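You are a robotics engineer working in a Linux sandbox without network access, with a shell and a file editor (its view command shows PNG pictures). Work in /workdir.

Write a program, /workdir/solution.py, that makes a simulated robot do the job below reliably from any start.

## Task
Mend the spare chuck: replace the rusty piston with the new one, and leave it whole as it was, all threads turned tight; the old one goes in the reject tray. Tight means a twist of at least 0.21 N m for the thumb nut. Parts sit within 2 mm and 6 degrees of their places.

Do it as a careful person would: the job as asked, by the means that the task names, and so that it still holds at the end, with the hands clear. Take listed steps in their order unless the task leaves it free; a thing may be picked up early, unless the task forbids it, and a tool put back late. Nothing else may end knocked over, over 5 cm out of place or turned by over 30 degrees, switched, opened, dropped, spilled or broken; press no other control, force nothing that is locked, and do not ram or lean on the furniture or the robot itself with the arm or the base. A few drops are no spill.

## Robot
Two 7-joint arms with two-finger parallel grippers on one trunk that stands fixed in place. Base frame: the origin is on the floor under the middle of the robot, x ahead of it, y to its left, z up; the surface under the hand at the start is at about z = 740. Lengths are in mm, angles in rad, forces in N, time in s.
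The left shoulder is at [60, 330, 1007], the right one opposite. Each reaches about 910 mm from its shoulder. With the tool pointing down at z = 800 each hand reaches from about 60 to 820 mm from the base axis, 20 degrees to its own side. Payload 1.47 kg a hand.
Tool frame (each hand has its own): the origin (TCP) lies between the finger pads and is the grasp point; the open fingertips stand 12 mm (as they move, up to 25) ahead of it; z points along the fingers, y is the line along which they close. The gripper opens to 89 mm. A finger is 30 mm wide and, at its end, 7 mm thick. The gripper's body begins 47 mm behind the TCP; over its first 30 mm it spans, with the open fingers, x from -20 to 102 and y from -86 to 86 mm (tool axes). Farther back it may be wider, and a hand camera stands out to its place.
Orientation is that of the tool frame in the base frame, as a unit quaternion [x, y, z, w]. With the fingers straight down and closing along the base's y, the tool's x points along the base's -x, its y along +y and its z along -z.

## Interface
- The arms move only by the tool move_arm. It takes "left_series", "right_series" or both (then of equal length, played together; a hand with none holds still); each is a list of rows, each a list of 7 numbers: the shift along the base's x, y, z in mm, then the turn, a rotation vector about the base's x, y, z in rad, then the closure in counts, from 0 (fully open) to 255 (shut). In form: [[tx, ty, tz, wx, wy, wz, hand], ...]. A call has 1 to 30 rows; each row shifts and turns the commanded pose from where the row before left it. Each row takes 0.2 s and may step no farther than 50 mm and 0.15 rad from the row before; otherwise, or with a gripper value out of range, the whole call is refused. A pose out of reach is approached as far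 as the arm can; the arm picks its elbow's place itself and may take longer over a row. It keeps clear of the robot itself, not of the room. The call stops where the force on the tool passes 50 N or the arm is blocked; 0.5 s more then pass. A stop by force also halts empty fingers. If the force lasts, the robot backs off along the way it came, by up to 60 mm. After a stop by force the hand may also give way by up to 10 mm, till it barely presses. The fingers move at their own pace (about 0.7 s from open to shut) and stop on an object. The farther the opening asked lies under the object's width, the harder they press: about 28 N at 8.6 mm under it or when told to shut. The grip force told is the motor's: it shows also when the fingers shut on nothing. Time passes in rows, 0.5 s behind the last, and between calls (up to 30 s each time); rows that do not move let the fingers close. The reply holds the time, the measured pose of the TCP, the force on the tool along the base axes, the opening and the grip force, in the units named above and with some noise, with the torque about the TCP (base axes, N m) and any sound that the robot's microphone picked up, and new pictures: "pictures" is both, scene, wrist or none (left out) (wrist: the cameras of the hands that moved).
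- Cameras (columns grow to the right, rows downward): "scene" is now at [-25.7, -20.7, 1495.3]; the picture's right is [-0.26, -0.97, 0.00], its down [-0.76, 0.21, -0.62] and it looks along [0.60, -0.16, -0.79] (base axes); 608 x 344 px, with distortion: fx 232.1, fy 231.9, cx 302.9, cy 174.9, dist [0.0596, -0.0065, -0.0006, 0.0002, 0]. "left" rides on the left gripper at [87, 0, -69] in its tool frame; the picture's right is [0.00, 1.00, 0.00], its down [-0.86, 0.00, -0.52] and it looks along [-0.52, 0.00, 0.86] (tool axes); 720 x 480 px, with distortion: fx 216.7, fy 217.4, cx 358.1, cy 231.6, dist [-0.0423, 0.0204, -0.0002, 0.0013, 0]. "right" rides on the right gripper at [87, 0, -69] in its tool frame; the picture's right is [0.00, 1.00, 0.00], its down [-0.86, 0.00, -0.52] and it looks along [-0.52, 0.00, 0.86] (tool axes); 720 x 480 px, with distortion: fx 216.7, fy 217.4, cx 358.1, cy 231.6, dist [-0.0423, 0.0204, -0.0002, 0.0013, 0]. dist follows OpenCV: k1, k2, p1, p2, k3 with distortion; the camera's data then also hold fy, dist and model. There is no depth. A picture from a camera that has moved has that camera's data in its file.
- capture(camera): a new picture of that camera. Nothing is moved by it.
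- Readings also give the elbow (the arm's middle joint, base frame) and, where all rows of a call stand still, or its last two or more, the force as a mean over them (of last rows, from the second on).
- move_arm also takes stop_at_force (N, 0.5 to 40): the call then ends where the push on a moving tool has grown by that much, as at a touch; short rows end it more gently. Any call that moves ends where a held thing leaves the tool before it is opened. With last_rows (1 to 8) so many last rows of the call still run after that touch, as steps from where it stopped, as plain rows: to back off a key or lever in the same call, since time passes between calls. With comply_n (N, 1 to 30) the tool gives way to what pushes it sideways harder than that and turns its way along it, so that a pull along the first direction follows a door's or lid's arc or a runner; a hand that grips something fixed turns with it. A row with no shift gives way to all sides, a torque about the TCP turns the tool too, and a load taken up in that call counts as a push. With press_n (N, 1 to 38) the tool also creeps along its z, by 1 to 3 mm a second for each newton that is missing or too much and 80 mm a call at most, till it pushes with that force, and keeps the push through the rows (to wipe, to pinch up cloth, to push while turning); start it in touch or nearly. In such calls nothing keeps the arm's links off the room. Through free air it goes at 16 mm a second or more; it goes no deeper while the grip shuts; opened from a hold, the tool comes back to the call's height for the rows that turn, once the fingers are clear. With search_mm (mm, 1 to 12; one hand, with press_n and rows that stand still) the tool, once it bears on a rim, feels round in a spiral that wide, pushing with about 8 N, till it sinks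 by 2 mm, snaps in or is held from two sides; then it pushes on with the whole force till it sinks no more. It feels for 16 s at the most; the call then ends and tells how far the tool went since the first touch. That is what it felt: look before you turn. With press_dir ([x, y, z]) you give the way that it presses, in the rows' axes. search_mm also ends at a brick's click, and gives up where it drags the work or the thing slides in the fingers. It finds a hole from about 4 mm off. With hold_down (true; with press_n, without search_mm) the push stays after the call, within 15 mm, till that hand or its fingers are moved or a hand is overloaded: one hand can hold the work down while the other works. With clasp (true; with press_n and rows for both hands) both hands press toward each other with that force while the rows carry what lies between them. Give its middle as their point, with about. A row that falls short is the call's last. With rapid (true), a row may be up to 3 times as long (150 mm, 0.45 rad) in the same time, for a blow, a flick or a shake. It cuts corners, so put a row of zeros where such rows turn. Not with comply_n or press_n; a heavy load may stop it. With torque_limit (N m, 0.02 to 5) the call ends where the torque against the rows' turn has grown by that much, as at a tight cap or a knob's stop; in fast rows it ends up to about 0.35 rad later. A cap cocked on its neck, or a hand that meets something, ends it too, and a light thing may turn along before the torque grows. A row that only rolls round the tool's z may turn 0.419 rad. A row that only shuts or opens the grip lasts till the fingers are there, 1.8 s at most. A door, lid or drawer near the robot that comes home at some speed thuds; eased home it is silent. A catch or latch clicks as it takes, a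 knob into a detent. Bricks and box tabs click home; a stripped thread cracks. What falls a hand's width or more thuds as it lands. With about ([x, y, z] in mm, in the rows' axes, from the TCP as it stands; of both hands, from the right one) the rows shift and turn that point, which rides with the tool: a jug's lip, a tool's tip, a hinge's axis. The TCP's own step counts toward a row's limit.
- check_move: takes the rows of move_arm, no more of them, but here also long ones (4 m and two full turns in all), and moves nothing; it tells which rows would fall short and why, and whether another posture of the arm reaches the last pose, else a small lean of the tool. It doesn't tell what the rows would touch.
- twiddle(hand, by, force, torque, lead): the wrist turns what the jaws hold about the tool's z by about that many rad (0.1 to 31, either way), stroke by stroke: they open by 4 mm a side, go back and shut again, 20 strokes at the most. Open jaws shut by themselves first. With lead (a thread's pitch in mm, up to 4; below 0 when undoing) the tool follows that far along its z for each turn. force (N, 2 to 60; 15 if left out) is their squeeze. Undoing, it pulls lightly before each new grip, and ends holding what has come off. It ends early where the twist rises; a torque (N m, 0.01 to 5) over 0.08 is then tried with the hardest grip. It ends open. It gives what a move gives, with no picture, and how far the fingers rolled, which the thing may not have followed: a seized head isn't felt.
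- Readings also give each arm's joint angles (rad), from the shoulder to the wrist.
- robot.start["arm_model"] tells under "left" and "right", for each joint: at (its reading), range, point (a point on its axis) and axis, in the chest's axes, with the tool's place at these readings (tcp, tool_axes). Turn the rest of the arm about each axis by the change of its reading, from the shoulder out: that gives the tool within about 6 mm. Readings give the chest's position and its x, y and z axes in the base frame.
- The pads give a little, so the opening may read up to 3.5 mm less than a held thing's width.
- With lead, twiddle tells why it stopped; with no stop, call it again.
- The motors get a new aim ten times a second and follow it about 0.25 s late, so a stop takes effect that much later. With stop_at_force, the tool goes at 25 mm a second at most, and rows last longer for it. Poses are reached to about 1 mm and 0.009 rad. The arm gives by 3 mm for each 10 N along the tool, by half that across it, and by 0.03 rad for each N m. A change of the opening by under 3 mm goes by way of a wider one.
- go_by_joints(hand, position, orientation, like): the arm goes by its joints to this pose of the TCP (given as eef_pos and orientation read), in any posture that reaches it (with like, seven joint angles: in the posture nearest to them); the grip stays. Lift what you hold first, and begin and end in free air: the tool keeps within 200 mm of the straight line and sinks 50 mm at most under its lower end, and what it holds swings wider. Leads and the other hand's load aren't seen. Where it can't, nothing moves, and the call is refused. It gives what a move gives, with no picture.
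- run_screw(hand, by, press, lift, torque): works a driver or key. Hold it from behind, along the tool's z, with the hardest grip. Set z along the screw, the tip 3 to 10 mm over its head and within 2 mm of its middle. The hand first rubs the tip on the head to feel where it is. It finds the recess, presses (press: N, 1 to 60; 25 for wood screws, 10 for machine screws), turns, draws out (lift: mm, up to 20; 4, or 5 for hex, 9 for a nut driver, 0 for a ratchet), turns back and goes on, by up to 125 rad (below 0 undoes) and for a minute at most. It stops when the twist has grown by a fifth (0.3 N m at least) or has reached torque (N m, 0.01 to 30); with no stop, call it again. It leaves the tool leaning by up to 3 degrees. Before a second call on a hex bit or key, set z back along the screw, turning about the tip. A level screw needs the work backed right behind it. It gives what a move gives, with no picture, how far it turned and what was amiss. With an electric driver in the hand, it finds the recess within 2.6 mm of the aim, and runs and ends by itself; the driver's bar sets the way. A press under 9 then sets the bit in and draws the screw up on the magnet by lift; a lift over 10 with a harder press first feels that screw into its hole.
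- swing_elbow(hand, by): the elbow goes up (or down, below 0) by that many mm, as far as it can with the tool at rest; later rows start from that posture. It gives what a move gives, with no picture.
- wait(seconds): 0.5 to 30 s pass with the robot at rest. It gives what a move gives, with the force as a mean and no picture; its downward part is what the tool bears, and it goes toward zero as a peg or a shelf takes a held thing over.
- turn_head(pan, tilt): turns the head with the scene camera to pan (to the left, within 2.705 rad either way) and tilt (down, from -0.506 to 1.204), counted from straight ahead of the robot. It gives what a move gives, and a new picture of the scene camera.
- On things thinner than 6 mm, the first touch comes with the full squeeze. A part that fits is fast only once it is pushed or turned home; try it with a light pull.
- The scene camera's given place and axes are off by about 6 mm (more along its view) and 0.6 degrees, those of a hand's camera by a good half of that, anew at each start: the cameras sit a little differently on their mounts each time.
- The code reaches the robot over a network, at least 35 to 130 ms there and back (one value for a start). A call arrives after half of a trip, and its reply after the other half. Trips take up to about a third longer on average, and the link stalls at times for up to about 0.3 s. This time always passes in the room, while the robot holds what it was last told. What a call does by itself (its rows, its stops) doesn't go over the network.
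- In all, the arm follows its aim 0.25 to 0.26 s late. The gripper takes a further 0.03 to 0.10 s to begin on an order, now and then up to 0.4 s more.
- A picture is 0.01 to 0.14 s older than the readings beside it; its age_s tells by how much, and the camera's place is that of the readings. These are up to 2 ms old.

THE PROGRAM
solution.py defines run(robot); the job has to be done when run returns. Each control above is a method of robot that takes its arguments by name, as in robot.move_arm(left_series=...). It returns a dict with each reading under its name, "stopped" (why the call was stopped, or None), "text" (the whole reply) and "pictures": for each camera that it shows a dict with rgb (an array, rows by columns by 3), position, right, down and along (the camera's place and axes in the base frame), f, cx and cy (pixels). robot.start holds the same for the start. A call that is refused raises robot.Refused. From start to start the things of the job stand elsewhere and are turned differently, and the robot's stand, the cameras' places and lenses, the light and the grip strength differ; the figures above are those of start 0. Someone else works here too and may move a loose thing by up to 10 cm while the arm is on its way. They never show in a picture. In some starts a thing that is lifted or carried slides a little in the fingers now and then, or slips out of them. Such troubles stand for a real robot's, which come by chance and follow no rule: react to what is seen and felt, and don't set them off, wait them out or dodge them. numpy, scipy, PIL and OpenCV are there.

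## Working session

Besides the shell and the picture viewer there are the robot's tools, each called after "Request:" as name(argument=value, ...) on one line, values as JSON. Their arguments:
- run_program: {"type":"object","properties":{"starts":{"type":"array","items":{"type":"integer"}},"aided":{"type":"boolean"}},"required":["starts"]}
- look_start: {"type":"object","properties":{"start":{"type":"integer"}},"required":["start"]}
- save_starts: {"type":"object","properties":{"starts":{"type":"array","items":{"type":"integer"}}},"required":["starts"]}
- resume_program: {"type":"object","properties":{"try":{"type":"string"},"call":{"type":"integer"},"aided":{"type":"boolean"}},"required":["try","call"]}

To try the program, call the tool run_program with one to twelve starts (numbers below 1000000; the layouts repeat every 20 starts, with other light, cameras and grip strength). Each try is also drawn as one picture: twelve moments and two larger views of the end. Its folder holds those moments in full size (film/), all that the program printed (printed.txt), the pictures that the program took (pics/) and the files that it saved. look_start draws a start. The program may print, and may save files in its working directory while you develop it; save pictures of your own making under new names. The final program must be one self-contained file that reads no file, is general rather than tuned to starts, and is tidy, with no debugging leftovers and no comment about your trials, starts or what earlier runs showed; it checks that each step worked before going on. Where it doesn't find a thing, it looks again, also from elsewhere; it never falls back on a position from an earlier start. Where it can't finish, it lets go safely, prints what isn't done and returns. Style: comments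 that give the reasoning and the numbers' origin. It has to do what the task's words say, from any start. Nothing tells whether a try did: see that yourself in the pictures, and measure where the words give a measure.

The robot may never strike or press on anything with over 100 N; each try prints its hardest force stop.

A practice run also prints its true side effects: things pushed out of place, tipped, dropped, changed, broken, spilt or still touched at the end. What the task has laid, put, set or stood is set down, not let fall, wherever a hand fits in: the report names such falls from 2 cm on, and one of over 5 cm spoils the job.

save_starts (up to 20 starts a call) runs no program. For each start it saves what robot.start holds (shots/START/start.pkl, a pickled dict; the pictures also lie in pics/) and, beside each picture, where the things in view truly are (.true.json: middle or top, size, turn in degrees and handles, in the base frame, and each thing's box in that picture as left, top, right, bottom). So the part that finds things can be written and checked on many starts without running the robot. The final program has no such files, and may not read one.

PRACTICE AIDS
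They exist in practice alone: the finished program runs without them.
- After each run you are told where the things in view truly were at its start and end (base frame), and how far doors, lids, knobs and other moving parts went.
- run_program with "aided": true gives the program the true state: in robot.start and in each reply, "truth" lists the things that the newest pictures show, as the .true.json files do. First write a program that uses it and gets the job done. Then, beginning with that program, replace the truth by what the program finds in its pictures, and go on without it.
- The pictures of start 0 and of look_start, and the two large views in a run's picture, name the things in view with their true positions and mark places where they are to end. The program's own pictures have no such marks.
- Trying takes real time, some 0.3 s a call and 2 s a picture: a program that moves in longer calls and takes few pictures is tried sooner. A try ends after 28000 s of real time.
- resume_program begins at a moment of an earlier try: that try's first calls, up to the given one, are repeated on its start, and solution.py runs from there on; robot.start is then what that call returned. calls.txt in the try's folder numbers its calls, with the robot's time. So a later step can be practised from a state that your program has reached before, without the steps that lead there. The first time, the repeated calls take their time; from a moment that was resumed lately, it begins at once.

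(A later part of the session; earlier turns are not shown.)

Request:
run_program(starts=[1,2,3,4,5,6,7,8,9,11,13,14], aided=true)

```text
start 1: the program ran to its end; ended at 66 s after 61 calls; force stops 0; side effects: none; picture: runs/009_start1/film.png
truly, at the start (base frame, mm): new piston middle [695.0, 162.0, 764.0], turned 148.0 degrees; chuck cover middle [560.0, 50.0, 791.0], turned -90.0 degrees; thumb nut middle [560.0, 110.0, 799.0], turned -90.0 degrees; thumb nut middle [560.0, -10.0, 799.0], turned -90.0 degrees; rusty piston middle [560.0, 50.0, 784.0], turned -90.0 degrees; reject tray top [535.0, -200.0, 744.0], turned -90.0 degrees; reject tray middle [535.0, -200.0, 752.0], turned -90.0 degrees
truly, at the end (base frame, mm): new piston middle [412.0, 150.0, 764.0], turned 146.0 degrees; chuck cover middle [560.0, 50.0, 791.0], turned -90.0 degrees; thumb nut middle [560.0, 110.0, 799.0], turned -90.0 degrees; thumb nut middle [560.0, -10.0, 799.0], turned -90.0 degrees; rusty piston middle [560.0, 50.0, 784.0], turned -90.0 degrees; reject tray top [535.0, -200.0, 744.0], turned -90.0 degrees; reject tray middle [535.0, -200.0, 752.0], turned -90.0 degrees; leaflet middle [863.0, 99.0, 873.0], turned -96.0 degrees
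     new piston [695.0, 162.0, 764.0] [44.0, 44.0, 47.0] 148.0 0 [740.0, 787.0]
     new piston [695.0, 162.0, 764.0] [44.0, 44.0, 47.0] 148.0 0 [740.0, 787.0]
new t 36.7 [694.6, 161.6, 787.9] [0.002 0.    0.   ] F [0.14, -0.19, 0.11] M [0.0, 0.04, 0.0] op 13.4 27.4 J7 -3.04 
up t 37.8 [695.8, 161.0, 862.8] [0.004 0.    0.   ] F [0.2, 1.0, -2.9] M [-0.01, 0.01, 0.0] op 13.4 28.0 J7 -3.011 
     new piston [696.0, 161.0, 839.0] [44.0, 44.0, 47.0] 148.0 0 [815.0, 862.0]
over t 39.5 [559.0, 52.8, 862.0] [ 0.002 -0.     0.002] F [-0.3, -0.2, -2.1] M [-0.02, 0.02, -0.03] op 13.4 27.9 J7 -2.735 
     new piston [559.0, 53.0, 837.0] [44.0, 44.0, 47.0] 148.0 0 [814.0, 861.0]
back t 42.0 [409.2, 110.3, 861.3] [0.    0.004 0.002] F [0.3, -0.4, 0.3] M [0.02, 0.02, 0.01] op 0.0 22.4 J7 -2.574 stopped in row 1 (left hand): the held thing left the tool; the comman
     new piston [460.0, 100.0, 764.0] [44.0, 44.0, 47.0] 146.0 0 [740.0, 787.0]
down t 44.8 [410.2, 109.9, 845.7] [0.    0.004 0.   ] F [-0.1, -0.3, -0.5] M [0.0, -0.04, 0.02] op 0.0 21.9 J7 -2.587 
     new piston [460.0, 100.0, 764.0] [44.0, 44.0, 47.0] 146.0 0 [740.0, 787.0]
     new piston [460.0, 100.0, 764.0] [44.0, 44.0, 47.0] 146.0 0 [740.0, 787.0]
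new t 54.6 [459.0, 99.6, 788.3] [-0.002  0.006  0.002] F [-0.06, 0.15, 0.24] M [-0.04, -0.04, -0.01] op 13.4 27.8 J7 -2.714 
up t 55.7 [458.8, 101.4, 863.8] [-0.002  0.006  0.002] F [0.5, 0.9, -1.3] M [0.02, 0.02, 0.01] op 13.4 27.8 J7 -2.656 
     new piston [460.0, 101.0, 839.0] [44.0, 44.0, 47.0] 147.0 0 [816.0, 863.0]
over t 57.0 [559.2, 48.5, 863.7] [-0.     0.002 -0.004] F [0.1, 0.3, -1.8] M [-0.01, 0.0, -0.02] op 13.4 27.8 J7 -2.731 
     new piston [560.0, 48.0, 839.0] [44.0, 44.0, 47.0] 147.0 0 [816.0, 863.0]
back t 60.5 [410.2, 149.7, 800.3] [-0.002  0.004  0.002] F [-0.3, -0.4, -1.7] M [0.0, 0.01, 0.05] op 13.4 28.0 J7 -2.695 
     new piston [411.0, 150.0, 773.0] [44.0, 44.0, 47.0] 146.0 1 [748.0, 797.0]
down t 62.7 [410.9, 150.1, 792.0] [0.    0.008 0.002] F [-0.2, 0.6, -1.5] M [0.0, 0.01, 0.0] op 13.4 28.1 J7 -2.707 stopped in row 8 (left hand): the force on the tool changed by as much
     new piston [412.0, 150.0, 764.0] [44.0, 44.0, 47.0] 146.0 0 [740.0, 787.0]

start 2: the program ran to its end; ended at 61 s after 57 calls; force stops 0; side effects: none; picture: runs/009_start2/film.png
truly, at the start (base frame, mm): new piston middle [359.0, 139.0, 764.0], turned 89.0 degrees; chuck cover middle [560.0, 100.0, 791.0], turned -90.0 degrees; thumb nut middle [560.0, 160.0, 799.0], turned -90.0 degrees; thumb nut middle [560.0, 40.0, 799.0], turned -90.0 degrees; rusty piston middle [560.0, 100.0, 784.0], turned -90.0 degrees; reject tray top [535.0, -150.0, 744.0], turned -90.0 degrees; reject tray middle [535.0, -150.0, 752.0], turned -90.0 degrees; leaflet middle [817.0, 122.0, 873.0], turned -93.0 degrees
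truly, at the end (base frame, mm): new piston middle [411.0, 200.0, 764.0], turned 89.0 degrees; chuck cover middle [560.0, 100.0, 791.0], turned -90.0 degrees; thumb nut middle [560.0, 160.0, 799.0], turned -90.0 degrees; thumb nut middle [560.0, 40.0, 799.0], turned -90.0 degrees; rusty piston middle [560.0, 100.0, 784.0], turned -90.0 degrees; reject tray top [535.0, -150.0, 744.0], turned -90.0 degrees; reject tray middle [535.0, -150.0, 752.0], turned -90.0 degrees; leaflet middle [817.0, 122.0, 873.0], turned -93.0 degrees
     new piston [359.0, 139.0, 764.0] [44.0, 44.0, 47.0] 89.0 0 [740.0, 787.0]
     new piston [359.0, 139.0, 764.0] [44.0, 44.0, 47.0] 89.0 0 [740.0, 787.0]
new t 30.4 [358.8, 139.5, 787.8] [0.002 0.002 0.002] F [0.4, -0.1, 0.01] M [0.0, 0.0, 0.01] op 14.3 27.7 J7 -2.527 
up t 31.4 [357.5, 140.0, 863.2] [ 0.002 -0.     0.002] F [-0.4, -1.0, -2.2] M [0.03, -0.01, -0.02] op 14.3 28.1 J7 -2.232 
     new piston [358.0, 140.0, 839.0] [44.0, 44.0, 47.0] 89.0 0 [815.0, 862.0]
over t 33.4 [560.7, 100.8, 861.8] [ 0.    -0.002  0.   ] F [0.4, 0.8, -1.4] M [0.0, 0.0, -0.03] op 14.3 28.0 J7 -3.06 
     new piston [560.0, 101.0, 837.0] [44.0, 44.0, 47.0] 89.0 0 [814.0, 861.0]
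back t 37.5 [409.6, 161.3, 800.2] [ 0.     0.    -0.002] F [-0.2, -0.7, -2.2] M [0.0, 0.02, -0.05] op 14.3 28.1 J7 -2.894 
     new piston [409.0, 161.0, 776.0] [44.0, 44.0, 47.0] 89.0 0 [752.0, 800.0]
down t 40.3 [409.8, 161.4, 788.3] [ 0.     0.    -0.002] F [0.5, -0.4, -1.5] M [-0.02, 0.0, 0.0] op 14.3 27.7 J7 -2.971 stopped in row 11 (left hand): the force on the tool changed by as muc
     new piston [409.0, 161.0, 764.0] [44.0, 44.0, 47.0] 89.0 0 [740.0, 787.0]
new t 49.2 [408.6, 161.1, 788.3] [-0.002  0.004 -0.002] F [0.16, 0.1, 0.07] M [-0.02, -0.03, 0.0] op 14.2 28.0 J7 -2.958 
up t 50.2 [407.8, 162.9, 862.3] [-0.002  0.002 -0.   ] F [-0.1, -0.7, -1.5] M [0.01, 0.01, -0.02] op 14.2 28.1 J7 -2.407 
     new piston [409.0, 163.0, 838.0] [44.0, 44.0, 47.0] 89.0 0 [814.0, 861.0]
over t 52.1 [559.8, 100.4, 861.9] [-0.002 -0.002  0.   ] F [-0.9, 0.4, -1.4] M [0.0, -0.02, 0.0] op 14.2 27.7 J7 -3.061 
     new piston [561.0, 100.0, 837.0] [44.0, 44.0, 47.0] 89.0 0 [813.0, 861.0]
back t 56.4 [409.6, 199.4, 799.3] [-0.004  0.002 -0.   ] F [-0.1, -0.3, -1.9] M [-0.03, 0.02, 0.0] op 14.2 27.9 J7 -2.656 
     new piston [410.0, 200.0, 774.0] [44.0, 44.0, 47.0] 89.0 0 [751.0, 798.0]
down t 59.1 [410.1, 200.3, 788.7] [-0.002  0.002 -0.   ] F [0.5, 1.0, -2.1] M [0.0, -0.05, 0.02] op 14.2 27.8 J7 -2.567 stopped in row 10 (left hand): the force on the tool changed by as muc
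     new piston [411.0, 200.0, 764.0] [44.0, 44.0, 47.0] 89.0 0 [740.0, 787.0]

start 3: the program ran to its end; ended at 61 s after 61 calls; force stops 0; side effects: none; picture: runs/009_start3/film.png
truly, at the start (base frame, mm): new piston middle [491.0, 117.0, 764.0], turned -114.0 degrees; chuck cover middle [610.0, 100.0, 791.0], turned -90.0 degrees; thumb nut middle [610.0, 160.0, 799.0], turned -90.0 degrees; thumb nut middle [610.0, 40.0, 799.0], turned -90.0 degrees; rusty piston middle [610.0, 100.0, 784.0], turned -90.0 degrees; reject tray top [585.0, -150.0, 744.0], turned -90.0 degrees; reject tray middle [585.0, -150.0, 752.0], turned -90.0 degrees
truly, at the end (base frame, mm): new piston middle [460.0, 199.0, 764.0], turned -114.0 degrees; chuck cover middle [610.0, 100.0, 791.0], turned -90.0 degrees; thumb nut middle [610.0, 160.0, 799.0], turned -90.0 degrees; thumb nut middle [610.0, 40.0, 799.0], turned -90.0 degrees; rusty piston middle [610.0, 100.0, 784.0], turned -90.0 degrees; reject tray top [585.0, -150.0, 744.0], turned -90.0 degrees; leaflet middle [794.0, 56.0, 873.0], turned -79.0 degrees; reject tray middle [585.0, -150.0, 752.0], turned -90.0 degrees
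     new piston [491.0, 117.0, 764.0] [44.0, 44.0, 47.0] -114.0 0 [740.0, 787.0]
     new piston [491.0, 117.0, 764.0] [44.0, 44.0, 47.0] -114.0 0 [740.0, 787.0]
new t 33.0 [491.5, 117.1, 787.6] [-0.1   -0.002 -0.006] F [-0.14, 0.04, 0.27] M [0.01, -0.01, 0.01] op 14.0 27.9 J7 -1.986 
up t 34.1 [490.3, 118.3, 863.2] [-0.1   -0.    -0.006] F [-0.1, -0.6, -2.1] M [0.0, -0.02, -0.01] op 14.0 27.5 J7 -2.03 
     new piston [490.0, 118.0, 839.0] [44.0, 44.0, 47.0] -114.0 0 [815.0, 862.0]
over t 35.5 [610.0, 98.9, 861.8] [-0.102  0.002 -0.006] F [0.6, -0.6, -2.4] M [0.05, 0.01, 0.02] op 14.0 27.6 J7 -2.239 
     new piston [610.0, 99.0, 837.0] [44.0, 44.0, 47.0] -114.0 0 [814.0, 861.0]
back t 38.1 [459.5, 159.5, 801.1] [-0.1   -0.002 -0.006] F [0.0, -0.7, -2.1] M [0.02, -0.03, 0.0] op 14.0 28.1 J7 -2.005 
     new piston [459.0, 159.0, 777.0] [44.0, 44.0, 47.0] -114.0 0 [753.0, 800.0]
down t 40.9 [459.7, 159.0, 788.0] [-0.1   -0.002 -0.006] F [-0.9, 0.2, -1.0] M [0.04, 0.01, -0.01] op 14.0 28.0 J7 -1.995 stopped in row 11 (left hand): the force on the tool changed by as muc
     new piston [460.0, 159.0, 764.0] [44.0, 44.0, 47.0] -114.0 0 [740.0, 787.0]
new t 50.8 [460.2, 159.3, 788.2] [-0.1   -0.    -0.004] F [0.03, -0.23, -0.05] M [0.03, 0.03, 0.02] op 13.8 27.8 J7 -1.998 
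up t 51.7 [460.8, 159.6, 864.4] [-0.1   -0.    -0.004] F [0.6, -0.4, -2.5] M [0.0, 0.07, 0.0] op 13.8 27.7 J7 -2.047 
     new piston [461.0, 160.0, 840.0] [44.0, 44.0, 47.0] -114.0 0 [816.0, 863.0]
over t 53.4 [608.0, 102.2, 861.6] [-0.102 -0.002 -0.004] F [-0.2, -0.1, -2.2] M [0.03, 0.01, 0.03] op 13.8 27.7 J7 -2.238 
     new piston [608.0, 102.0, 837.0] [44.0, 44.0, 47.0] -114.0 0 [814.0, 861.0]
back t 56.1 [459.3, 200.5, 798.2] [-0.102 -0.004 -0.004] F [0.2, 0.3, -1.8] M [-0.01, -0.02, 0.01] op 13.8 28.0 J7 -2.08 
     new piston [459.0, 201.0, 774.0] [44.0, 44.0, 47.0] -114.0 0 [750.0, 797.0]
down t 58.6 [459.7, 199.6, 788.6] [-0.102 -0.004 -0.004] F [0.0, -0.1, -1.4] M [0.0, 0.0, 0.02] op 13.8 27.4 J7 -2.073 stopped in row 10 (left hand): the force on the tool changed by as muc
     new piston [460.0, 199.0, 764.0] [44.0, 44.0, 47.0] -114.0 0 [740.0, 787.0]

start 4: the program ran to its end; ended at 61 s after 58 calls; force stops 0; side effects: none; picture: runs/009_start4/film.png
truly, at the start (base frame, mm): new piston middle [441.0, 52.0, 764.0], turned -160.0 degrees; chuck cover middle [560.0, 100.0, 791.0], turned -90.0 degrees; thumb nut middle [560.0, 160.0, 799.0], turned -90.0 degrees; thumb nut middle [560.0, 40.0, 799.0], turned -90.0 degrees; rusty piston middle [560.0, 100.0, 784.0], turned -90.0 degrees; reject tray top [535.0, -150.0, 744.0], turned -90.0 degrees; reject tray middle [535.0, -150.0, 752.0], turned -90.0 degrees; leaflet middle [750.0, 19.0, 873.0], turned -80.0 degrees
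truly, at the end (base frame, mm): new piston middle [411.0, 201.0, 764.0], turned -160.0 degrees; chuck cover middle [560.0, 100.0, 791.0], turned -90.0 degrees; thumb nut middle [560.0, 160.0, 799.0], turned -90.0 degrees; thumb nut middle [560.0, 40.0, 799.0], turned -90.0 degrees; rusty piston middle [560.0, 100.0, 784.0], turned -90.0 degrees; reject tray top [535.0, -150.0, 744.0], turned -90.0 degrees; leaflet middle [750.0, 19.0, 873.0], turned -80.0 degrees; reject tray middle [535.0, -150.0, 752.0], turned -90.0 degrees
     new piston [441.0, 52.0, 764.0] [44.0, 44.0, 47.0] -160.0 0 [740.0, 787.0]
     new piston [441.0, 52.0, 764.0] [44.0, 44.0, 47.0] -160.0 0 [740.0, 787.0]
new t 34.0 [441.2, 52.3, 786.9] [ 0.002 -0.002 -0.002] F [0.18, -0.23, -0.22] M [0.0, 0.01, 0.03] op 14.0 27.9 J7 -2.838 
up t 35.0 [443.0, 51.3, 863.0] [ 0.     0.    -0.002] F [0.2, 0.0, -2.0] M [-0.04, 0.0, 0.01] op 14.0 28.0 J7 -2.679 
     new piston [443.0, 51.0, 840.0] [44.0, 44.0, 47.0] -160.0 0 [816.0, 863.0]
over t 36.4 [559.0, 99.5, 866.1] [ 0.     0.    -0.002] F [0.3, -0.6, -1.2] M [0.01, 0.0, 0.02] op 14.0 27.5 J7 -3.004 
     new piston [559.0, 99.0, 842.0] [44.0, 44.0, 47.0] -160.0 0 [819.0, 866.0]
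back t 39.2 [410.2, 161.0, 800.8] [ 0.002 -0.002 -0.004] F [-0.2, 0.3, -1.6] M [-0.03, 0.03, 0.0] op 14.0 28.1 J7 -2.798 
     new piston [410.0, 161.0, 777.0] [44.0, 44.0, 47.0] -160.0 0 [754.0, 801.0]
down t 42.0 [410.6, 159.8, 786.8] [ 0.002 -0.002 -0.002] F [-0.5, 0.0, 0.5] M [-0.05, 0.03, -0.01] op 14.0 28.5 J7 -2.88 stopped in row 11 (left hand): the force on the tool changed by as muc
     new piston [410.0, 160.0, 764.0] [44.0, 44.0, 47.0] -160.0 0 [740.0, 787.0]
new t 49.8 [409.8, 160.6, 787.4] [ 0.002 -0.002 -0.002] F [0.22, 0.34, -0.16] M [0.0, 0.01, -0.03] op 14.3 28.1 J7 -2.88 
up t 50.8 [409.4, 160.1, 861.5] [-0.002 -0.002  0.002] F [-0.6, -0.2, -1.5] M [0.01, 0.0, -0.03] op 14.3 28.1 J7 -2.478 
     new piston [410.0, 161.0, 837.0] [44.0, 44.0, 47.0] -160.0 0 [814.0, 861.0]
over t 53.1 [558.9, 100.1, 863.5] [ 0.002 -0.     0.002] F [0.6, 0.2, -2.3] M [0.0, 0.0, 0.01] op 14.3 28.0 J7 -3.005 
     new piston [559.0, 100.0, 840.0] [44.0, 44.0, 47.0] -160.0 0 [816.0, 863.0]
back t 56.5 [410.3, 200.1, 799.6] [0.002 0.    0.   ] F [-0.1, -0.6, -2.1] M [0.01, -0.02, 0.0] op 14.3 27.7 J7 -2.798 
     new piston [411.0, 200.0, 776.0] [44.0, 44.0, 47.0] -160.0 0 [752.0, 799.0]
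down t 59.3 [410.5, 200.5, 787.3] [0.002 0.    0.   ] F [-0.2, 0.1, 0.2] M [-0.1, 0.06, 0.02] op 14.3 27.7 J7 -2.885 stopped in row 11 (left hand): the force on the tool changed by as muc
     new piston [411.0, 201.0, 764.0] [44.0, 44.0, 47.0] -160.0 0 [740.0, 787.0]

start 5: the program ran to its end; ended at 66 s after 64 calls; force stops 0; side effects: none; picture: runs/009_start5/film.png
truly, at the start (base frame, mm): new piston middle [683.0, 153.0, 764.0], turned -108.0 degrees; chuck cover middle [610.0, 0.0, 791.0], turned -90.0 degrees; thumb nut middle [610.0, 60.0, 799.0], turned -90.0 degrees; thumb nut middle [610.0, -60.0, 799.0], turned -90.0 degrees; rusty piston middle [610.0, 0.0, 784.0], turned -90.0 degrees; reject tray top [585.0, -250.0, 744.0], turned -90.0 degrees; reject tray middle [585.0, -250.0, 752.0], turned -90.0 degrees
truly, at the end (base frame, mm): new piston middle [462.0, 99.0, 764.0], turned -102.0 degrees; chuck cover middle [610.0, 0.0, 791.0], turned -90.0 degrees; thumb nut middle [610.0, 60.0, 799.0], turned -90.0 degrees; thumb nut middle [610.0, -60.0, 799.0], turned -90.0 degrees; rusty piston middle [610.0, 0.0, 784.0], turned -90.0 degrees; reject tray top [585.0, -250.0, 744.0], turned -90.0 degrees; reject tray middle [585.0, -250.0, 752.0], turned -90.0 degrees
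     new piston [683.0, 153.0, 764.0] [44.0, 44.0, 47.0] -108.0 0 [740.0, 787.0]
     new piston [683.0, 153.0, 764.0] [44.0, 44.0, 47.0] -108.0 0 [740.0, 787.0]
new t 33.6 [683.1, 152.7, 787.4] [-0.    -0.002  0.002] F [0.4, -0.46, 0.09] M [0.04, -0.03, -0.01] op 13.9 28.0 J7 -3.014 
up t 34.6 [682.2, 154.2, 861.0] [0.    0.002 0.004] F [0.5, -0.3, -3.2] M [0.0, 0.01, -0.04] op 13.9 28.3 J7 -2.988 
     new piston [682.0, 154.0, 837.0] [44.0, 44.0, 47.0] -108.0 0 [814.0, 861.0]
over t 36.4 [612.4, 1.5, 863.4] [0.    0.    0.002] F [0.0, 0.0, -1.8] M [0.02, -0.03, -0.03] op 13.9 28.3 J7 -2.714 
     new piston [612.0, 1.0, 838.0] [44.0, 44.0, 47.0] -104.0 0 [815.0, 862.0]
back t 39.2 [460.8, 60.2, 814.3] [0.002 0.002 0.006] F [-0.7, 0.0, 0.4] M [-0.03, 0.01, -0.02] op 0.0 23.0 J7 -2.632 stopped in row 2 (left hand): the held thing left the tool; the comman
     new piston [459.0, 62.0, 764.0] [44.0, 44.0, 47.0] -103.0 0 [740.0, 787.0]
down t 40.7 [461.4, 59.7, 811.5] [0.    0.002 0.006] F [0.1, -0.9, 0.9] M [-0.01, -0.01, 0.0] op 0.0 22.7 J7 -2.634 stopped in row 5 (left hand): the force on the tool changed by as much
     new piston [459.0, 73.0, 764.0] [44.0, 44.0, 47.0] -103.0 0 [740.0, 787.0]
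     new piston [459.0, 73.0, 764.0] [44.0, 44.0, 47.0] -103.0 0 [740.0, 787.0]
new t 53.6 [458.8, 73.4, 788.0] [ 0.002 -0.002  0.004] F [-0.02, 0.07, 0.1] M [0.01, 0.0, 0.0] op 13.6 27.6 J7 -2.67 
up t 54.7 [458.9, 74.3, 863.1] [-0.    -0.002  0.004] F [0.3, -0.6, -1.4] M [0.0, -0.03, -0.01] op 13.6 27.8 J7 -2.613 
     new piston [459.0, 75.0, 839.0] [44.0, 44.0, 47.0] -103.0 0 [815.0, 862.0]
over t 56.5 [609.7, -0.1, 862.6] [ 0.002 -0.     0.004] F [-0.7, 0.4, -2.1] M [0.0, 0.0, 0.0] op 13.6 28.1 J7 -2.7 
     new piston [610.0, 0.0, 838.0] [44.0, 44.0, 47.0] -103.0 0 [814.0, 861.0]
back t 60.0 [460.6, 100.3, 800.5] [-0.    -0.002  0.004] F [-0.8, -0.2, -2.0] M [-0.01, -0.01, 0.01] op 13.6 27.7 J7 -2.714 
     new piston [461.0, 100.0, 776.0] [44.0, 44.0, 47.0] -103.0 0 [752.0, 799.0]
down t 62.8 [461.9, 99.3, 788.2] [ 0.002 -0.     0.004] F [0.4, -0.4, -1.3] M [0.02, 0.01, 0.02] op 13.6 27.4 J7 -2.724 stopped in row 11 (left hand): the force on the tool changed by as muc
     new piston [462.0, 99.0, 764.0] [44.0, 44.0, 47.0] -102.0 0 [740.0, 787.0]

start 6: the program ran to its end; ended at 44 s after 40 calls; force stops 0; side effects: none; picture: runs/009_start6/film.png
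truly, at the start (base frame, mm): new piston middle [754.0, 128.0, 764.0], turned -108.0 degrees; chuck cover middle [610.0, 100.0, 791.0], turned -90.0 degrees; thumb nut middle [610.0, 160.0, 799.0], turned -90.0 degrees; thumb nut middle [610.0, 40.0, 799.0], turned -90.0 degrees; rusty piston middle [610.0, 100.0, 784.0], turned -90.0 degrees; reject tray top [585.0, -150.0, 744.0], turned -90.0 degrees; reject tray middle [585.0, -150.0, 752.0], turned -90.0 degrees
truly, at the end (base frame, mm): new piston middle [471.0, 159.0, 755.0], turned -86.0 degrees; chuck cover middle [610.0, 100.0, 791.0], turned -90.0 degrees; thumb nut middle [610.0, 160.0, 799.0], turned -90.0 degrees; thumb nut middle [610.0, 40.0, 799.0], turned -90.0 degrees; rusty piston middle [609.0, 100.0, 784.0], turned -90.0 degrees; reject tray top [585.0, -150.0, 744.0], turned -90.0 degrees; reject tray middle [585.0, -150.0, 752.0], turned -90.0 degrees
     new piston [754.0, 128.0, 764.0] [44.0, 44.0, 47.0] -108.0 0 [740.0, 787.0]
     new piston [754.0, 128.0, 764.0] [44.0, 44.0, 47.0] -108.0 0 [740.0, 787.0]
new t 31.9 [754.0, 128.2, 789.0] [-0.004  0.     0.   ] F [-0.1, -0.37, -0.02] M [0.05, 0.02, 0.02] op 13.9 27.5 J7 -2.801 
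up t 33.0 [751.4, 127.6, 838.4] [-0.004 -0.002  0.   ] F [-0.7, -0.2, -0.7] M [-0.04, -0.01, 0.02] op 13.9 27.7 J7 -2.824 
     new piston [751.0, 128.0, 813.0] [44.0, 44.0, 47.0] -108.0 0 [789.0, 836.0]
over t 34.6 [614.8, 104.4, 841.8] [ 0.01  -0.034  0.002] F [9.3, -1.5, -1.6] M [-0.81, 0.3, -0.13] op 13.9 23.0 J7 -2.66 
     new piston [623.0, 104.0, 818.0] [44.0, 44.0, 47.0] -90.0 87 [791.0, 845.0]
back t 37.9 [458.8, 159.4, 776.7] [-0.004 -0.004 -0.002] F [-0.1, -0.2, 5.6] M [-0.01, 0.03, 0.02] op 13.8 27.8 J7 -2.669 
     new piston [472.0, 159.0, 755.0] [44.0, 44.0, 47.0] -86.0 114 [722.0, 788.0]
down t 39.0 [458.5, 160.1, 776.6] [-0.004 -0.002 -0.002] F [0.5, 0.1, -0.4] M [-0.02, -0.02, 0.0] op 13.8 27.6 J7 -2.67 stopped in row 2 (left hand): the force on the tool changed by as much
     new piston [471.0, 159.0, 755.0] [44.0, 44.0, 47.0] -86.0 115 [721.0, 789.0]

start 7: the program ran to its end; ended at 61 s after 59 calls; force stops 0; side effects: none; picture: runs/009_start7/film.png
truly, at the start (base frame, mm): new piston middle [541.0, 205.0, 764.0], turned -88.0 degrees; chuck cover middle [610.0, 0.0, 791.0], turned -90.0 degrees; thumb nut middle [610.0, 60.0, 799.0], turned -90.0 degrees; thumb nut middle [610.0, -60.0, 799.0], turned -90.0 degrees; reject tray top [585.0, -250.0, 744.0], turned -90.0 degrees; reject tray middle [585.0, -250.0, 752.0], turned -90.0 degrees; leaflet middle [792.0, -99.0, 873.0], turned -89.0 degrees
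truly, at the end (base frame, mm): new piston middle [461.0, 101.0, 764.0], turned -88.0 degrees; chuck cover middle [610.0, 0.0, 791.0], turned -90.0 degrees; thumb nut middle [610.0, 60.0, 799.0], turned -90.0 degrees; thumb nut middle [610.0, -60.0, 799.0], turned -90.0 degrees; rusty piston middle [610.0, 0.0, 784.0], turned -90.0 degrees; reject tray top [585.0, -250.0, 744.0], turned -90.0 degrees; leaflet middle [792.0, -99.0, 873.0], turned -89.0 degrees; reject tray middle [585.0, -250.0, 752.0], turned -90.0 degrees
     new piston [541.0, 205.0, 764.0] [44.0, 44.0, 47.0] -88.0 0 [740.0, 787.0]
     new piston [541.0, 205.0, 764.0] [44.0, 44.0, 47.0] -88.0 0 [740.0, 787.0]
new t 34.3 [540.6, 204.4, 788.2] [0.    0.    0.002] F [-0.41, 0.18, 0.33] M [-0.03, -0.02, 0.01] op 14.0 28.1 J7 -3.04 
up t 35.2 [541.9, 205.7, 863.3] [0.    0.002 0.004] F [-0.4, 0.5, -2.2] M [-0.01, 0.0, -0.01] op 14.0 28.3 J7 -2.972 
     new piston [542.0, 206.0, 839.0] [44.0, 44.0, 47.0] -88.0 0 [815.0, 862.0]
over t 37.0 [612.9, 1.4, 862.4] [-0.002 -0.006 -0.002] F [0.8, -0.4, -1.8] M [-0.02, 0.06, 0.04] op 14.0 27.4 J7 -2.705 
     new piston [613.0, 1.0, 838.0] [44.0, 44.0, 47.0] -88.0 0 [814.0, 862.0]
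back t 39.8 [459.6, 60.4, 797.9] [-0.002  0.002  0.002] F [-0.6, 0.1, -1.6] M [0.01, 0.03, 0.02] op 14.0 28.2 J7 -2.656 
     new piston [459.0, 61.0, 773.0] [44.0, 44.0, 47.0] -88.0 0 [749.0, 797.0]
down t 42.4 [460.1, 60.6, 788.3] [-0.002  0.004  0.004] F [0.2, -0.5, -1.8] M [-0.02, 0.0, 0.03] op 14.0 27.8 J7 -2.665 stopped in row 10 (left hand): the force on the tool changed by as muc
     new piston [460.0, 60.0, 764.0] [44.0, 44.0, 47.0] -88.0 0 [740.0, 787.0]
new t 50.9 [459.7, 59.8, 787.6] [-0.002  0.     0.   ] F [0.04, -0.12, -0.16] M [0.01, -0.03, -0.02] op 14.0 27.7 J7 -2.653 
up t 52.0 [459.9, 60.2, 862.6] [-0.002  0.     0.002] F [0.5, 0.2, -1.9] M [0.0, 0.0, 0.0] op 14.0 28.1 J7 -2.597 
     new piston [460.0, 60.0, 839.0] [44.0, 44.0, 47.0] -88.0 0 [815.0, 862.0]
over t 53.6 [610.8, 0.9, 863.6] [-0.002  0.     0.   ] F [0.1, -0.4, -1.3] M [0.01, 0.02, 0.01] op 14.0 28.3 J7 -2.705 
     new piston [611.0, 1.0, 839.0] [44.0, 44.0, 47.0] -88.0 0 [815.0, 863.0]
back t 56.2 [459.0, 99.6, 798.2] [-0.002  0.     0.   ] F [-0.5, -0.7, -1.1] M [0.03, 0.0, 0.03] op 14.0 28.3 J7 -2.723 
     new piston [459.0, 100.0, 774.0] [44.0, 44.0, 47.0] -88.0 0 [750.0, 797.0]
down t 59.0 [460.2, 100.5, 787.8] [-0.002  0.     0.002] F [-0.1, -0.9, -2.0] M [0.02, 0.04, -0.02] op 14.0 27.7 J7 -2.735 stopped in row 11 (left hand): the force on the tool changed by as muc
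     new piston [461.0, 101.0, 764.0] [44.0, 44.0, 47.0] -88.0 0 [740.0, 787.0]

start 8: the program ran to its end; ended at 65 s after 55 calls; force stops 0; side effects: none; picture: runs/009_start8/film.png
truly, at the start (base frame, mm): new piston middle [675.0, 320.0, 764.0], turned 22.0 degrees; chuck cover middle [610.0, 150.0, 791.0], turned -90.0 degrees; thumb nut middle [610.0, 210.0, 799.0], turned -90.0 degrees; thumb nut middle [610.0, 90.0, 799.0], turned -90.0 degrees; rusty piston middle [610.0, 150.0, 784.0], turned -90.0 degrees; reject tray top [585.0, -100.0, 744.0], turned -90.0 degrees; reject tray middle [585.0, -100.0, 752.0], turned -90.0 degrees
truly, at the end (base frame, mm): new piston middle [460.0, 250.0, 764.0], turned 22.0 degrees; chuck cover middle [610.0, 150.0, 791.0], turned -90.0 degrees; thumb nut middle [610.0, 210.0, 799.0], turned -90.0 degrees; thumb nut middle [610.0, 90.0, 799.0], turned -90.0 degrees; rusty piston middle [610.0, 150.0, 784.0], turned -90.0 degrees; reject tray top [585.0, -100.0, 744.0], turned -90.0 degrees; reject tray middle [585.0, -100.0, 752.0], turned -90.0 degrees
     new piston [675.0, 320.0, 764.0] [44.0, 44.0, 47.0] 22.0 0 [740.0, 787.0]
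     new piston [675.0, 320.0, 764.0] [44.0, 44.0, 47.0] 22.0 0 [740.0, 787.0]
new t 33.2 [674.9, 320.1, 787.9] [0.002 0.002 0.   ] F [0.02, -0.11, -0.12] M [-0.03, 0.0, 0.03] op 13.9 28.2 J7 -2.524 
up t 34.4 [673.6, 319.6, 863.7] [0.002 0.002 0.002] F [-0.9, -0.3, -1.8] M [0.01, 0.03, 0.0] op 13.9 27.6 J7 -2.55 
     new piston [674.0, 320.0, 839.0] [44.0, 44.0, 47.0] 22.0 0 [816.0, 863.0]
over t 36.3 [608.7, 149.6, 862.8] [0.002 0.002 0.   ] F [0.0, -0.6, -1.5] M [-0.01, 0.02, -0.05] op 13.9 28.0 J7 -2.19 
     new piston [609.0, 149.0, 838.0] [44.0, 44.0, 47.0] 22.0 0 [815.0, 862.0]
back t 39.3 [459.4, 211.1, 799.8] [0.002 0.002 0.002] F [-0.1, 1.1, -1.7] M [-0.03, -0.03, -0.02] op 13.9 28.0 J7 -2.004 
     new piston [459.0, 211.0, 775.0] [44.0, 44.0, 47.0] 22.0 0 [752.0, 799.0]
down t 42.3 [459.7, 209.9, 787.8] [0.002 0.002 0.002] F [-1.0, 0.7, -1.3] M [-0.03, -0.04, -0.02] op 13.9 27.9 J7 -1.997 stopped in row 11 (left hand): the force on the tool changed by as muc
     new piston [460.0, 210.0, 764.0] [44.0, 44.0, 47.0] 22.0 0 [740.0, 787.0]
new t 51.4 [460.1, 210.0, 788.1] [0.002 0.002 0.   ] F [-0.11, 0.15, 0.2] M [-0.01, 0.0, 0.01] op 14.0 28.0 J7 -1.998 
up t 52.5 [459.9, 210.2, 862.8] [0.    0.002 0.   ] F [0.4, -0.1, -1.2] M [-0.01, -0.02, -0.01] op 14.0 27.6 J7 -2.047 
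     new piston [459.0, 210.0, 838.0] [44.0, 44.0, 47.0] 22.0 0 [815.0, 862.0]
over t 55.1 [610.0, 150.1, 864.6] [0.002 0.002 0.   ] F [0.1, 0.4, -2.3] M [-0.03, -0.03, -0.01] op 14.0 27.9 J7 -2.199 
     new piston [610.0, 150.0, 840.0] [44.0, 44.0, 47.0] 22.0 0 [816.0, 863.0]
back t 58.7 [460.5, 250.1, 801.1] [0.002 0.002 0.   ] F [-0.3, 0.1, -1.6] M [-0.02, -0.01, 0.04] op 14.0 27.9 J7 -2.093 
     new piston [460.0, 250.0, 776.0] [44.0, 44.0, 47.0] 22.0 0 [752.0, 799.0]
down t 61.5 [460.3, 250.1, 788.5] [0.002 0.002 0.   ] F [-0.8, -0.4, -1.2] M [-0.01, -0.01, 0.03] op 14.0 27.9 J7 -2.084 stopped in row 10 (left hand): the force on the tool changed by as muc
     new piston [460.0, 250.0, 764.0] [44.0, 44.0, 47.0] 22.0 0 [740.0, 787.0]

start 9: the program ran to its end; ended at 57 s after 55 calls; force stops 0; side effects: none; picture: runs/009_start9/film.png
truly, at the start (base frame, mm): new piston middle [656.0, 363.0, 764.0], turned -113.0 degrees; chuck cover middle [560.0, 150.0, 791.0], turned -90.0 degrees; thumb nut middle [560.0, 210.0, 799.0], turned -90.0 degrees; thumb nut middle [560.0, 90.0, 799.0], turned -90.0 degrees; rusty piston middle [560.0, 150.0, 784.0], turned -90.0 degrees; reject tray top [535.0, -100.0, 744.0], turned -90.0 degrees; reject tray middle [535.0, -100.0, 752.0], turned -90.0 degrees
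truly, at the end (base frame, mm): new piston middle [411.0, 251.0, 764.0], turned -113.0 degrees; chuck cover middle [560.0, 150.0, 791.0], turned -90.0 degrees; thumb nut middle [560.0, 210.0, 799.0], turned -90.0 degrees; thumb nut middle [560.0, 90.0, 799.0], turned -90.0 degrees; rusty piston middle [560.0, 150.0, 784.0], turned -90.0 degrees; reject tray top [535.0, -100.0, 744.0], turned -90.0 degrees; reject tray middle [535.0, -100.0, 752.0], turned -90.0 degrees; leaflet middle [867.0, 228.0, 873.0], turned -105.0 degrees
     new piston [656.0, 363.0, 764.0] [44.0, 44.0, 47.0] -113.0 0 [740.0, 787.0]
     new piston [656.0, 363.0, 764.0] [44.0, 44.0, 47.0] -113.0 0 [740.0, 787.0]
new t 30.2 [655.7, 363.2, 787.5] [ 0.004 -0.     0.002] F [0.05, -0.17, -0.09] M [-0.01, 0.02, -0.02] op 13.9 28.3 J7 -2.559 
up t 31.2 [656.3, 362.8, 862.2] [0.002 0.002 0.004] F [0.5, -0.3, -1.8] M [0.01, 0.03, 0.0] op 13.9 27.3 J7 -2.59 
     new piston [657.0, 363.0, 838.0] [44.0, 44.0, 47.0] -113.0 0 [815.0, 862.0]
over t 33.0 [561.1, 151.6, 863.6] [ 0.002 -0.002  0.002] F [0.8, -0.7, -2.1] M [-0.03, 0.04, 0.0] op 13.9 27.9 J7 -2.11 
     new piston [562.0, 152.0, 839.0] [44.0, 44.0, 47.0] -113.0 0 [815.0, 863.0]
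back t 35.6 [409.8, 211.4, 800.5] [-0.002 -0.002 -0.002] F [-0.4, -0.1, -2.0] M [0.0, 0.03, -0.05] op 13.9 27.3 J7 -1.944 
     new piston [410.0, 212.0, 776.0] [44.0, 44.0, 47.0] -113.0 0 [753.0, 800.0]
down t 38.4 [410.2, 210.3, 787.7] [ 0.    -0.002 -0.002] F [0.1, 0.4, -0.7] M [-0.03, 0.01, -0.02] op 13.9 28.2 J7 -1.932 stopped in row 11 (left hand): the force on the tool changed by as muc
     new piston [411.0, 210.0, 764.0] [44.0, 44.0, 47.0] -113.0 0 [740.0, 787.0]
new t 46.4 [410.8, 209.7, 787.8] [-0.002 -0.002 -0.004] F [-0.13, 0.1, 0.2] M [-0.04, -0.03, 0.01] op 14.2 27.4 J7 -1.934 
up t 47.4 [410.9, 210.1, 862.3] [-0.002 -0.002 -0.002] F [1.0, -0.4, -2.5] M [0.0, 0.01, 0.01] op 14.2 28.2 J7 -1.993 
     new piston [411.0, 210.0, 838.0] [44.0, 44.0, 47.0] -113.0 0 [815.0, 862.0]
over t 49.1 [560.3, 149.5, 862.0] [-0.002 -0.002 -0.002] F [0.0, 0.0, -1.5] M [0.01, 0.02, -0.01] op 14.2 27.8 J7 -2.114 
     new piston [560.0, 149.0, 838.0] [44.0, 44.0, 47.0] -113.0 0 [814.0, 862.0]
back t 52.0 [408.7, 248.9, 798.7] [-0.002 -0.002 -0.002] F [0.3, 0.3, -1.8] M [-0.03, 0.02, -0.02] op 14.2 27.8 J7 -2.037 
     new piston [408.0, 249.0, 775.0] [44.0, 44.0, 47.0] -113.0 0 [751.0, 798.0]
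down t 54.8 [410.6, 250.7, 787.6] [-0.002 -0.002 -0.002] F [-0.1, -0.6, -0.7] M [0.01, -0.05, 0.0] op 14.2 28.7 J7 -2.035 stopped in row 10 (left hand): the force on the tool changed by as muc
     new piston [411.0, 251.0, 764.0] [44.0, 44.0, 47.0] -113.0 0 [740.0, 787.0]

start 11: the program ran to its end; ended at 61 s after 56 calls; force stops 0; side effects: none; picture: runs/009_start11/film.png
truly, at the start (base frame, mm): new piston middle [524.0, 317.0, 764.0], turned -102.0 degrees; chuck cover middle [610.0, 50.0, 791.0], turned -90.0 degrees; thumb nut middle [610.0, 110.0, 799.0], turned -90.0 degrees; thumb nut middle [610.0, -10.0, 799.0], turned -90.0 degrees; rusty piston middle [610.0, 50.0, 784.0], turned -90.0 degrees; reject tray top [585.0, -200.0, 744.0], turned -90.0 degrees; reject tray middle [585.0, -200.0, 752.0], turned -90.0 degrees; leaflet middle [767.0, 99.0, 873.0], turned -87.0 degrees
truly, at the end (base frame, mm): new piston middle [459.0, 150.0, 764.0], turned -102.0 degrees; chuck cover middle [610.0, 50.0, 791.0], turned -90.0 degrees; thumb nut middle [610.0, 110.0, 799.0], turned -90.0 degrees; thumb nut middle [610.0, -10.0, 799.0], turned -90.0 degrees; rusty piston middle [610.0, 50.0, 784.0], turned -90.0 degrees; reject tray top [585.0, -200.0, 744.0], turned -90.0 degrees; leaflet middle [767.0, 99.0, 873.0], turned -87.0 degrees; reject tray middle [585.0, -200.0, 752.0], turned -90.0 degrees
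     new piston [524.0, 317.0, 764.0] [44.0, 44.0, 47.0] -102.0 0 [740.0, 787.0]
     new piston [524.0, 317.0, 764.0] [44.0, 44.0, 47.0] -102.0 0 [740.0, 787.0]
new t 31.0 [524.0, 316.8, 788.4] [-0.002  0.002  0.002] F [-0.11, -0.15, -0.04] M [0.04, 0.01, 0.01] op 13.8 27.5 J7 -3.0 
up t 32.2 [523.1, 317.3, 863.7] [-0.002  0.002 -0.   ] F [-0.7, -0.2, -1.4] M [-0.02, 0.0, 0.02] op 13.8 28.0 J7 -3.072 
     new piston [524.0, 317.0, 838.0] [44.0, 44.0, 47.0] -102.0 0 [815.0, 862.0]
over t 34.5 [610.0, 50.9, 864.2] [-0.    -0.004  0.002] F [-0.1, 0.7, -1.2] M [-0.02, 0.04, -0.02] op 13.8 27.9 J7 -2.482 
     new piston [610.0, 51.0, 839.0] [44.0, 44.0, 47.0] -102.0 0 [816.0, 863.0]
back t 37.1 [458.7, 110.0, 802.1] [0.    0.002 0.   ] F [-0.2, -0.2, -1.1] M [0.03, -0.01, 0.01] op 13.8 28.2 J7 -2.473 
     new piston [459.0, 110.0, 777.0] [44.0, 44.0, 47.0] -102.0 0 [753.0, 800.0]
down t 40.0 [459.2, 110.0, 788.8] [-0.002  0.002 -0.   ] F [0.5, 0.3, -1.5] M [-0.01, 0.02, -0.04] op 13.8 27.7 J7 -2.449 stopped in row 11 (left hand): the force on the tool changed by as muc
     new piston [460.0, 110.0, 764.0] [44.0, 44.0, 47.0] -102.0 0 [740.0, 787.0]
new t 48.9 [459.7, 109.9, 788.7] [-0.002  0.002 -0.   ] F [-0.22, 0.09, 0.02] M [-0.02, -0.03, 0.03] op 13.9 27.9 J7 -2.447 
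up t 50.2 [460.6, 109.9, 862.8] [0.    0.002 0.   ] F [-0.6, 0.4, -2.5] M [-0.01, 0.02, -0.02] op 13.9 27.5 J7 -2.567 
     new piston [460.0, 110.0, 838.0] [44.0, 44.0, 47.0] -102.0 0 [814.0, 861.0]
over t 52.0 [609.5, 49.9, 861.9] [-0.002  0.002  0.002] F [0.3, -0.1, -1.3] M [-0.01, -0.01, -0.05] op 13.9 27.6 J7 -2.47 
     new piston [609.0, 50.0, 837.0] [44.0, 44.0, 47.0] -102.0 0 [813.0, 860.0]
back t 56.2 [459.0, 150.3, 800.0] [0.    0.002 0.   ] F [-0.4, -0.5, -1.8] M [-0.01, 0.02, 0.0] op 13.9 27.6 J7 -2.569 
     new piston [458.0, 150.0, 775.0] [44.0, 44.0, 47.0] -102.0 0 [751.0, 798.0]
down t 58.9 [459.7, 150.1, 788.8] [-0.002  0.002 -0.   ] F [-0.1, -0.5, -2.5] M [-0.01, -0.02, 0.0] op 13.9 27.6 J7 -2.545 stopped in row 10 (left hand): the force on the tool changed by as muc
     new piston [459.0, 150.0, 764.0] [44.0, 44.0, 47.0] -102.0 0 [740.0, 787.0]

start 13: the program ran to its end; ended at 65 s after 60 calls; force stops 0; side effects: none; picture: runs/009_start13/film.png
truly, at the start (base frame, mm): new piston middle [691.0, 215.0, 764.0], turned 92.0 degrees; chuck cover middle [660.0, 50.0, 791.0], turned -90.0 degrees; thumb nut middle [660.0, 110.0, 799.0], turned -90.0 degrees; thumb nut middle [660.0, -10.0, 799.0], turned -90.0 degrees; rusty piston middle [660.0, 50.0, 784.0], turned -90.0 degrees; reject tray top [635.0, -200.0, 744.0], turned -90.0 degrees; reject tray middle [635.0, -200.0, 752.0], turned -90.0 degrees
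truly, at the end (base frame, mm): new piston middle [511.0, 150.0, 764.0], turned 99.0 degrees; chuck cover middle [660.0, 50.0, 791.0], turned -90.0 degrees; thumb nut middle [660.0, 110.0, 799.0], turned -90.0 degrees; thumb nut middle [660.0, -10.0, 799.0], turned -90.0 degrees; rusty piston middle [660.0, 50.0, 784.0], turned -90.0 degrees; reject tray top [635.0, -200.0, 744.0], turned -90.0 degrees; reject tray middle [635.0, -200.0, 752.0], turned -90.0 degrees; leaflet middle [904.0, 53.0, 873.0], turned -82.0 degrees
     new piston [691.0, 215.0, 764.0] [44.0, 44.0, 47.0] 92.0 0 [740.0, 787.0]
     new piston [733.0, 280.0, 764.0] [44.0, 44.0, 47.0] 98.0 0 [740.0, 787.0]
     new piston [733.0, 280.0, 764.0] [44.0, 44.0, 47.0] 98.0 0 [740.0, 787.0]
new t 36.8 [733.1, 280.3, 787.6] [0.    0.004 0.   ] F [-0.05, 0.19, -0.19] M [0.0, -0.01, 0.01] op 14.1 28.0 J7 -3.058 
up t 37.7 [733.5, 282.0, 860.5] [0.    0.004 0.   ] F [0.2, 1.3, -2.3] M [0.0, 0.02, -0.01] op 14.1 27.4 J7 -3.058 
     new piston [733.0, 282.0, 836.0] [44.0, 44.0, 47.0] 98.0 0 [813.0, 860.0]
over t 39.7 [659.0, 54.6, 862.7] [0.002 0.002 0.002] F [0.5, 0.4, -1.5] M [-0.06, 0.02, 0.01] op 14.1 28.1 J7 -2.677 
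     new piston [659.0, 54.0, 838.0] [44.0, 44.0, 47.0] 98.0 0 [815.0, 862.0]
back t 42.5 [512.6, 112.2, 803.3] [0.    0.004 0.   ] F [-0.4, -0.5, -1.7] M [-0.03, 0.01, 0.0] op 14.1 27.7 J7 -2.649 
     new piston [513.0, 112.0, 779.0] [44.0, 44.0, 47.0] 98.0 0 [755.0, 803.0]
down t 45.3 [510.3, 109.9, 787.7] [0.    0.004 0.   ] F [0.5, 0.4, -1.8] M [0.02, -0.03, -0.01] op 14.1 27.9 J7 -2.635 stopped in row 11 (left hand): the force on the tool changed by as muc
     new piston [510.0, 110.0, 764.0] [44.0, 44.0, 47.0] 98.0 0 [740.0, 787.0]
new t 53.5 [509.6, 111.2, 788.0] [ 0.     0.    -0.002] F [-0.13, -0.01, 0.81] M [0.0, 0.01, -0.04] op 13.9 27.8 J7 -2.63 
up t 54.6 [510.9, 107.1, 865.9] [0. 0. 0.] F [0.5, -0.2, -2.4] M [0.0, 0.02, 0.0] op 13.9 27.5 J7 -2.646 
     new piston [512.0, 107.0, 842.0] [44.0, 44.0, 47.0] 99.0 0 [818.0, 865.0]
over t 56.2 [664.1, 49.5, 864.5] [0. 0. 0.] F [0.7, 0.5, -1.1] M [0.0, 0.06, -0.02] op 13.9 28.0 J7 -2.66 
     new piston [664.0, 49.0, 840.0] [44.0, 44.0, 47.0] 99.0 0 [817.0, 864.0]
back t 60.3 [514.4, 151.8, 799.7] [0. 0. 0.] F [-0.1, -0.5, -2.4] M [0.0, 0.01, 0.03] op 13.9 27.9 J7 -2.714 
     new piston [515.0, 152.0, 775.0] [44.0, 44.0, 47.0] 99.0 0 [752.0, 799.0]
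down t 63.1 [510.0, 149.7, 787.6] [ 0.    -0.002 -0.002] F [0.9, -0.6, -0.8] M [-0.05, 0.01, -0.01] op 13.9 27.6 J7 -2.7 stopped in row 11 (left hand): the force on the tool changed by as muc
     new piston [511.0, 150.0, 764.0] [44.0, 44.0, 47.0] 99.0 0 [740.0, 787.0]

start 14: the program ran to its end; ended at 60 s after 55 calls; force stops 0; side effects: none; picture: runs/009_start14/film.png
truly, at the start (base frame, mm): new piston middle [420.0, 109.0, 764.0], turned -159.0 degrees; chuck cover middle [560.0, -50.0, 791.0], turned -90.0 degrees; thumb nut middle [560.0, 10.0, 799.0], turned -90.0 degrees; thumb nut middle [560.0, -110.0, 799.0], turned -90.0 degrees; rusty piston middle [560.0, -50.0, 784.0], turned -90.0 degrees; reject tray top [535.0, -300.0, 744.0], turned -90.0 degrees; reject tray middle [535.0, -300.0, 752.0], turned -90.0 degrees; leaflet middle [840.0, -179.0, 873.0], turned -75.0 degrees
truly, at the end (base frame, mm): new piston middle [412.0, 50.0, 764.0], turned -159.0 degrees; chuck cover middle [560.0, -50.0, 791.0], turned -90.0 degrees; thumb nut middle [560.0, 10.0, 799.0], turned -90.0 degrees; thumb nut middle [560.0, -110.0, 799.0], turned -90.0 degrees; rusty piston middle [560.0, -50.0, 784.0], turned -90.0 degrees; reject tray top [535.0, -300.0, 744.0], turned -90.0 degrees; reject tray middle [535.0, -300.0, 752.0], turned -90.0 degrees
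     new piston [420.0, 109.0, 764.0] [44.0, 44.0, 47.0] -159.0 0 [740.0, 787.0]
     new piston [420.0, 109.0, 764.0] [44.0, 44.0, 47.0] -159.0 0 [740.0, 787.0]
new t 32.2 [420.0, 108.8, 788.8] [0.    0.    0.004] F [0.07, 0.21, 0.11] M [-0.06, 0.0, -0.01] op 13.9 27.9 J7 -2.833 
up t 33.1 [419.7, 109.8, 863.2] [0.    0.    0.004] F [0.1, 0.2, -1.6] M [0.02, 0.01, 0.02] op 13.9 27.7 J7 -2.581 
     new piston [420.0, 110.0, 838.0] [44.0, 44.0, 47.0] -159.0 0 [815.0, 862.0]
over t 35.0 [561.6, -47.9, 863.5] [0.    0.002 0.004] F [0.0, 0.0, -2.0] M [0.04, -0.01, -0.01] op 13.9 27.5 J7 -2.773 
     new piston [562.0, -48.0, 838.0] [44.0, 44.0, 47.0] -159.0 0 [815.0, 862.0]
back t 37.9 [411.2, 13.8, 801.6] [0.    0.    0.004] F [0.0, 0.1, -1.3] M [0.02, 0.01, -0.01] op 13.9 27.9 J7 -2.7 
     new piston [411.0, 14.0, 776.0] [44.0, 44.0, 47.0] -159.0 0 [753.0, 800.0]
down t 40.7 [410.9, 10.7, 789.0] [0.    0.    0.004] F [0.6, -0.1, -1.5] M [-0.04, 0.01, -0.03] op 13.9 27.7 J7 -2.716 stopped in row 11 (left hand): the force on the tool changed by as muc
     new piston [411.0, 11.0, 764.0] [44.0, 44.0, 47.0] -159.0 0 [740.0, 787.0]
new t 48.2 [410.8, 11.0, 787.1] [-0.    -0.002  0.004] F [0.02, -0.36, -0.09] M [0.03, 0.04, 0.0] op 13.8 27.5 J7 -2.712 
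up t 49.3 [412.5, 11.7, 862.1] [0.    0.    0.004] F [-0.8, 0.5, -2.5] M [0.02, -0.03, -0.01] op 13.8 27.7 J7 -2.583 
     new piston [413.0, 12.0, 838.0] [44.0, 44.0, 47.0] -159.0 0 [815.0, 862.0]
over t 51.1 [558.7, -50.7, 861.4] [-0.002  0.     0.004] F [-0.2, -0.4, -1.8] M [0.0, -0.02, -0.02] op 13.8 27.9 J7 -2.768 
     new piston [559.0, -51.0, 838.0] [44.0, 44.0, 47.0] -159.0 0 [814.0, 862.0]
back t 54.4 [412.8, 49.9, 800.2] [-0.    -0.002  0.002] F [-0.5, 0.5, -1.4] M [-0.04, 0.03, 0.03] op 13.8 28.3 J7 -2.745 
     new piston [413.0, 50.0, 776.0] [44.0, 44.0, 47.0] -159.0 0 [753.0, 800.0]
down t 57.1 [411.5, 50.2, 787.4] [-0.    -0.002  0.002] F [-0.2, -0.1, -1.1] M [-0.02, 0.0, -0.01] op 13.8 27.9 J7 -2.77 stopped in row 10 (left hand): the force on the tool changed by as muc
     new piston [412.0, 50.0, 764.0] [44.0, 44.0, 47.0] -159.0 0 [740.0, 787.0]
```

```bash
cd /workdir; ls runs
```

```text
002_start1
003_start0
004_start0
005_start0
006_start0
007_start0
008_start0
009_start1
009_start11
009_start13
009_start14
009_start2
009_start3
009_start4
009_start5
009_start6
009_start7
009_start8
009_start9
```

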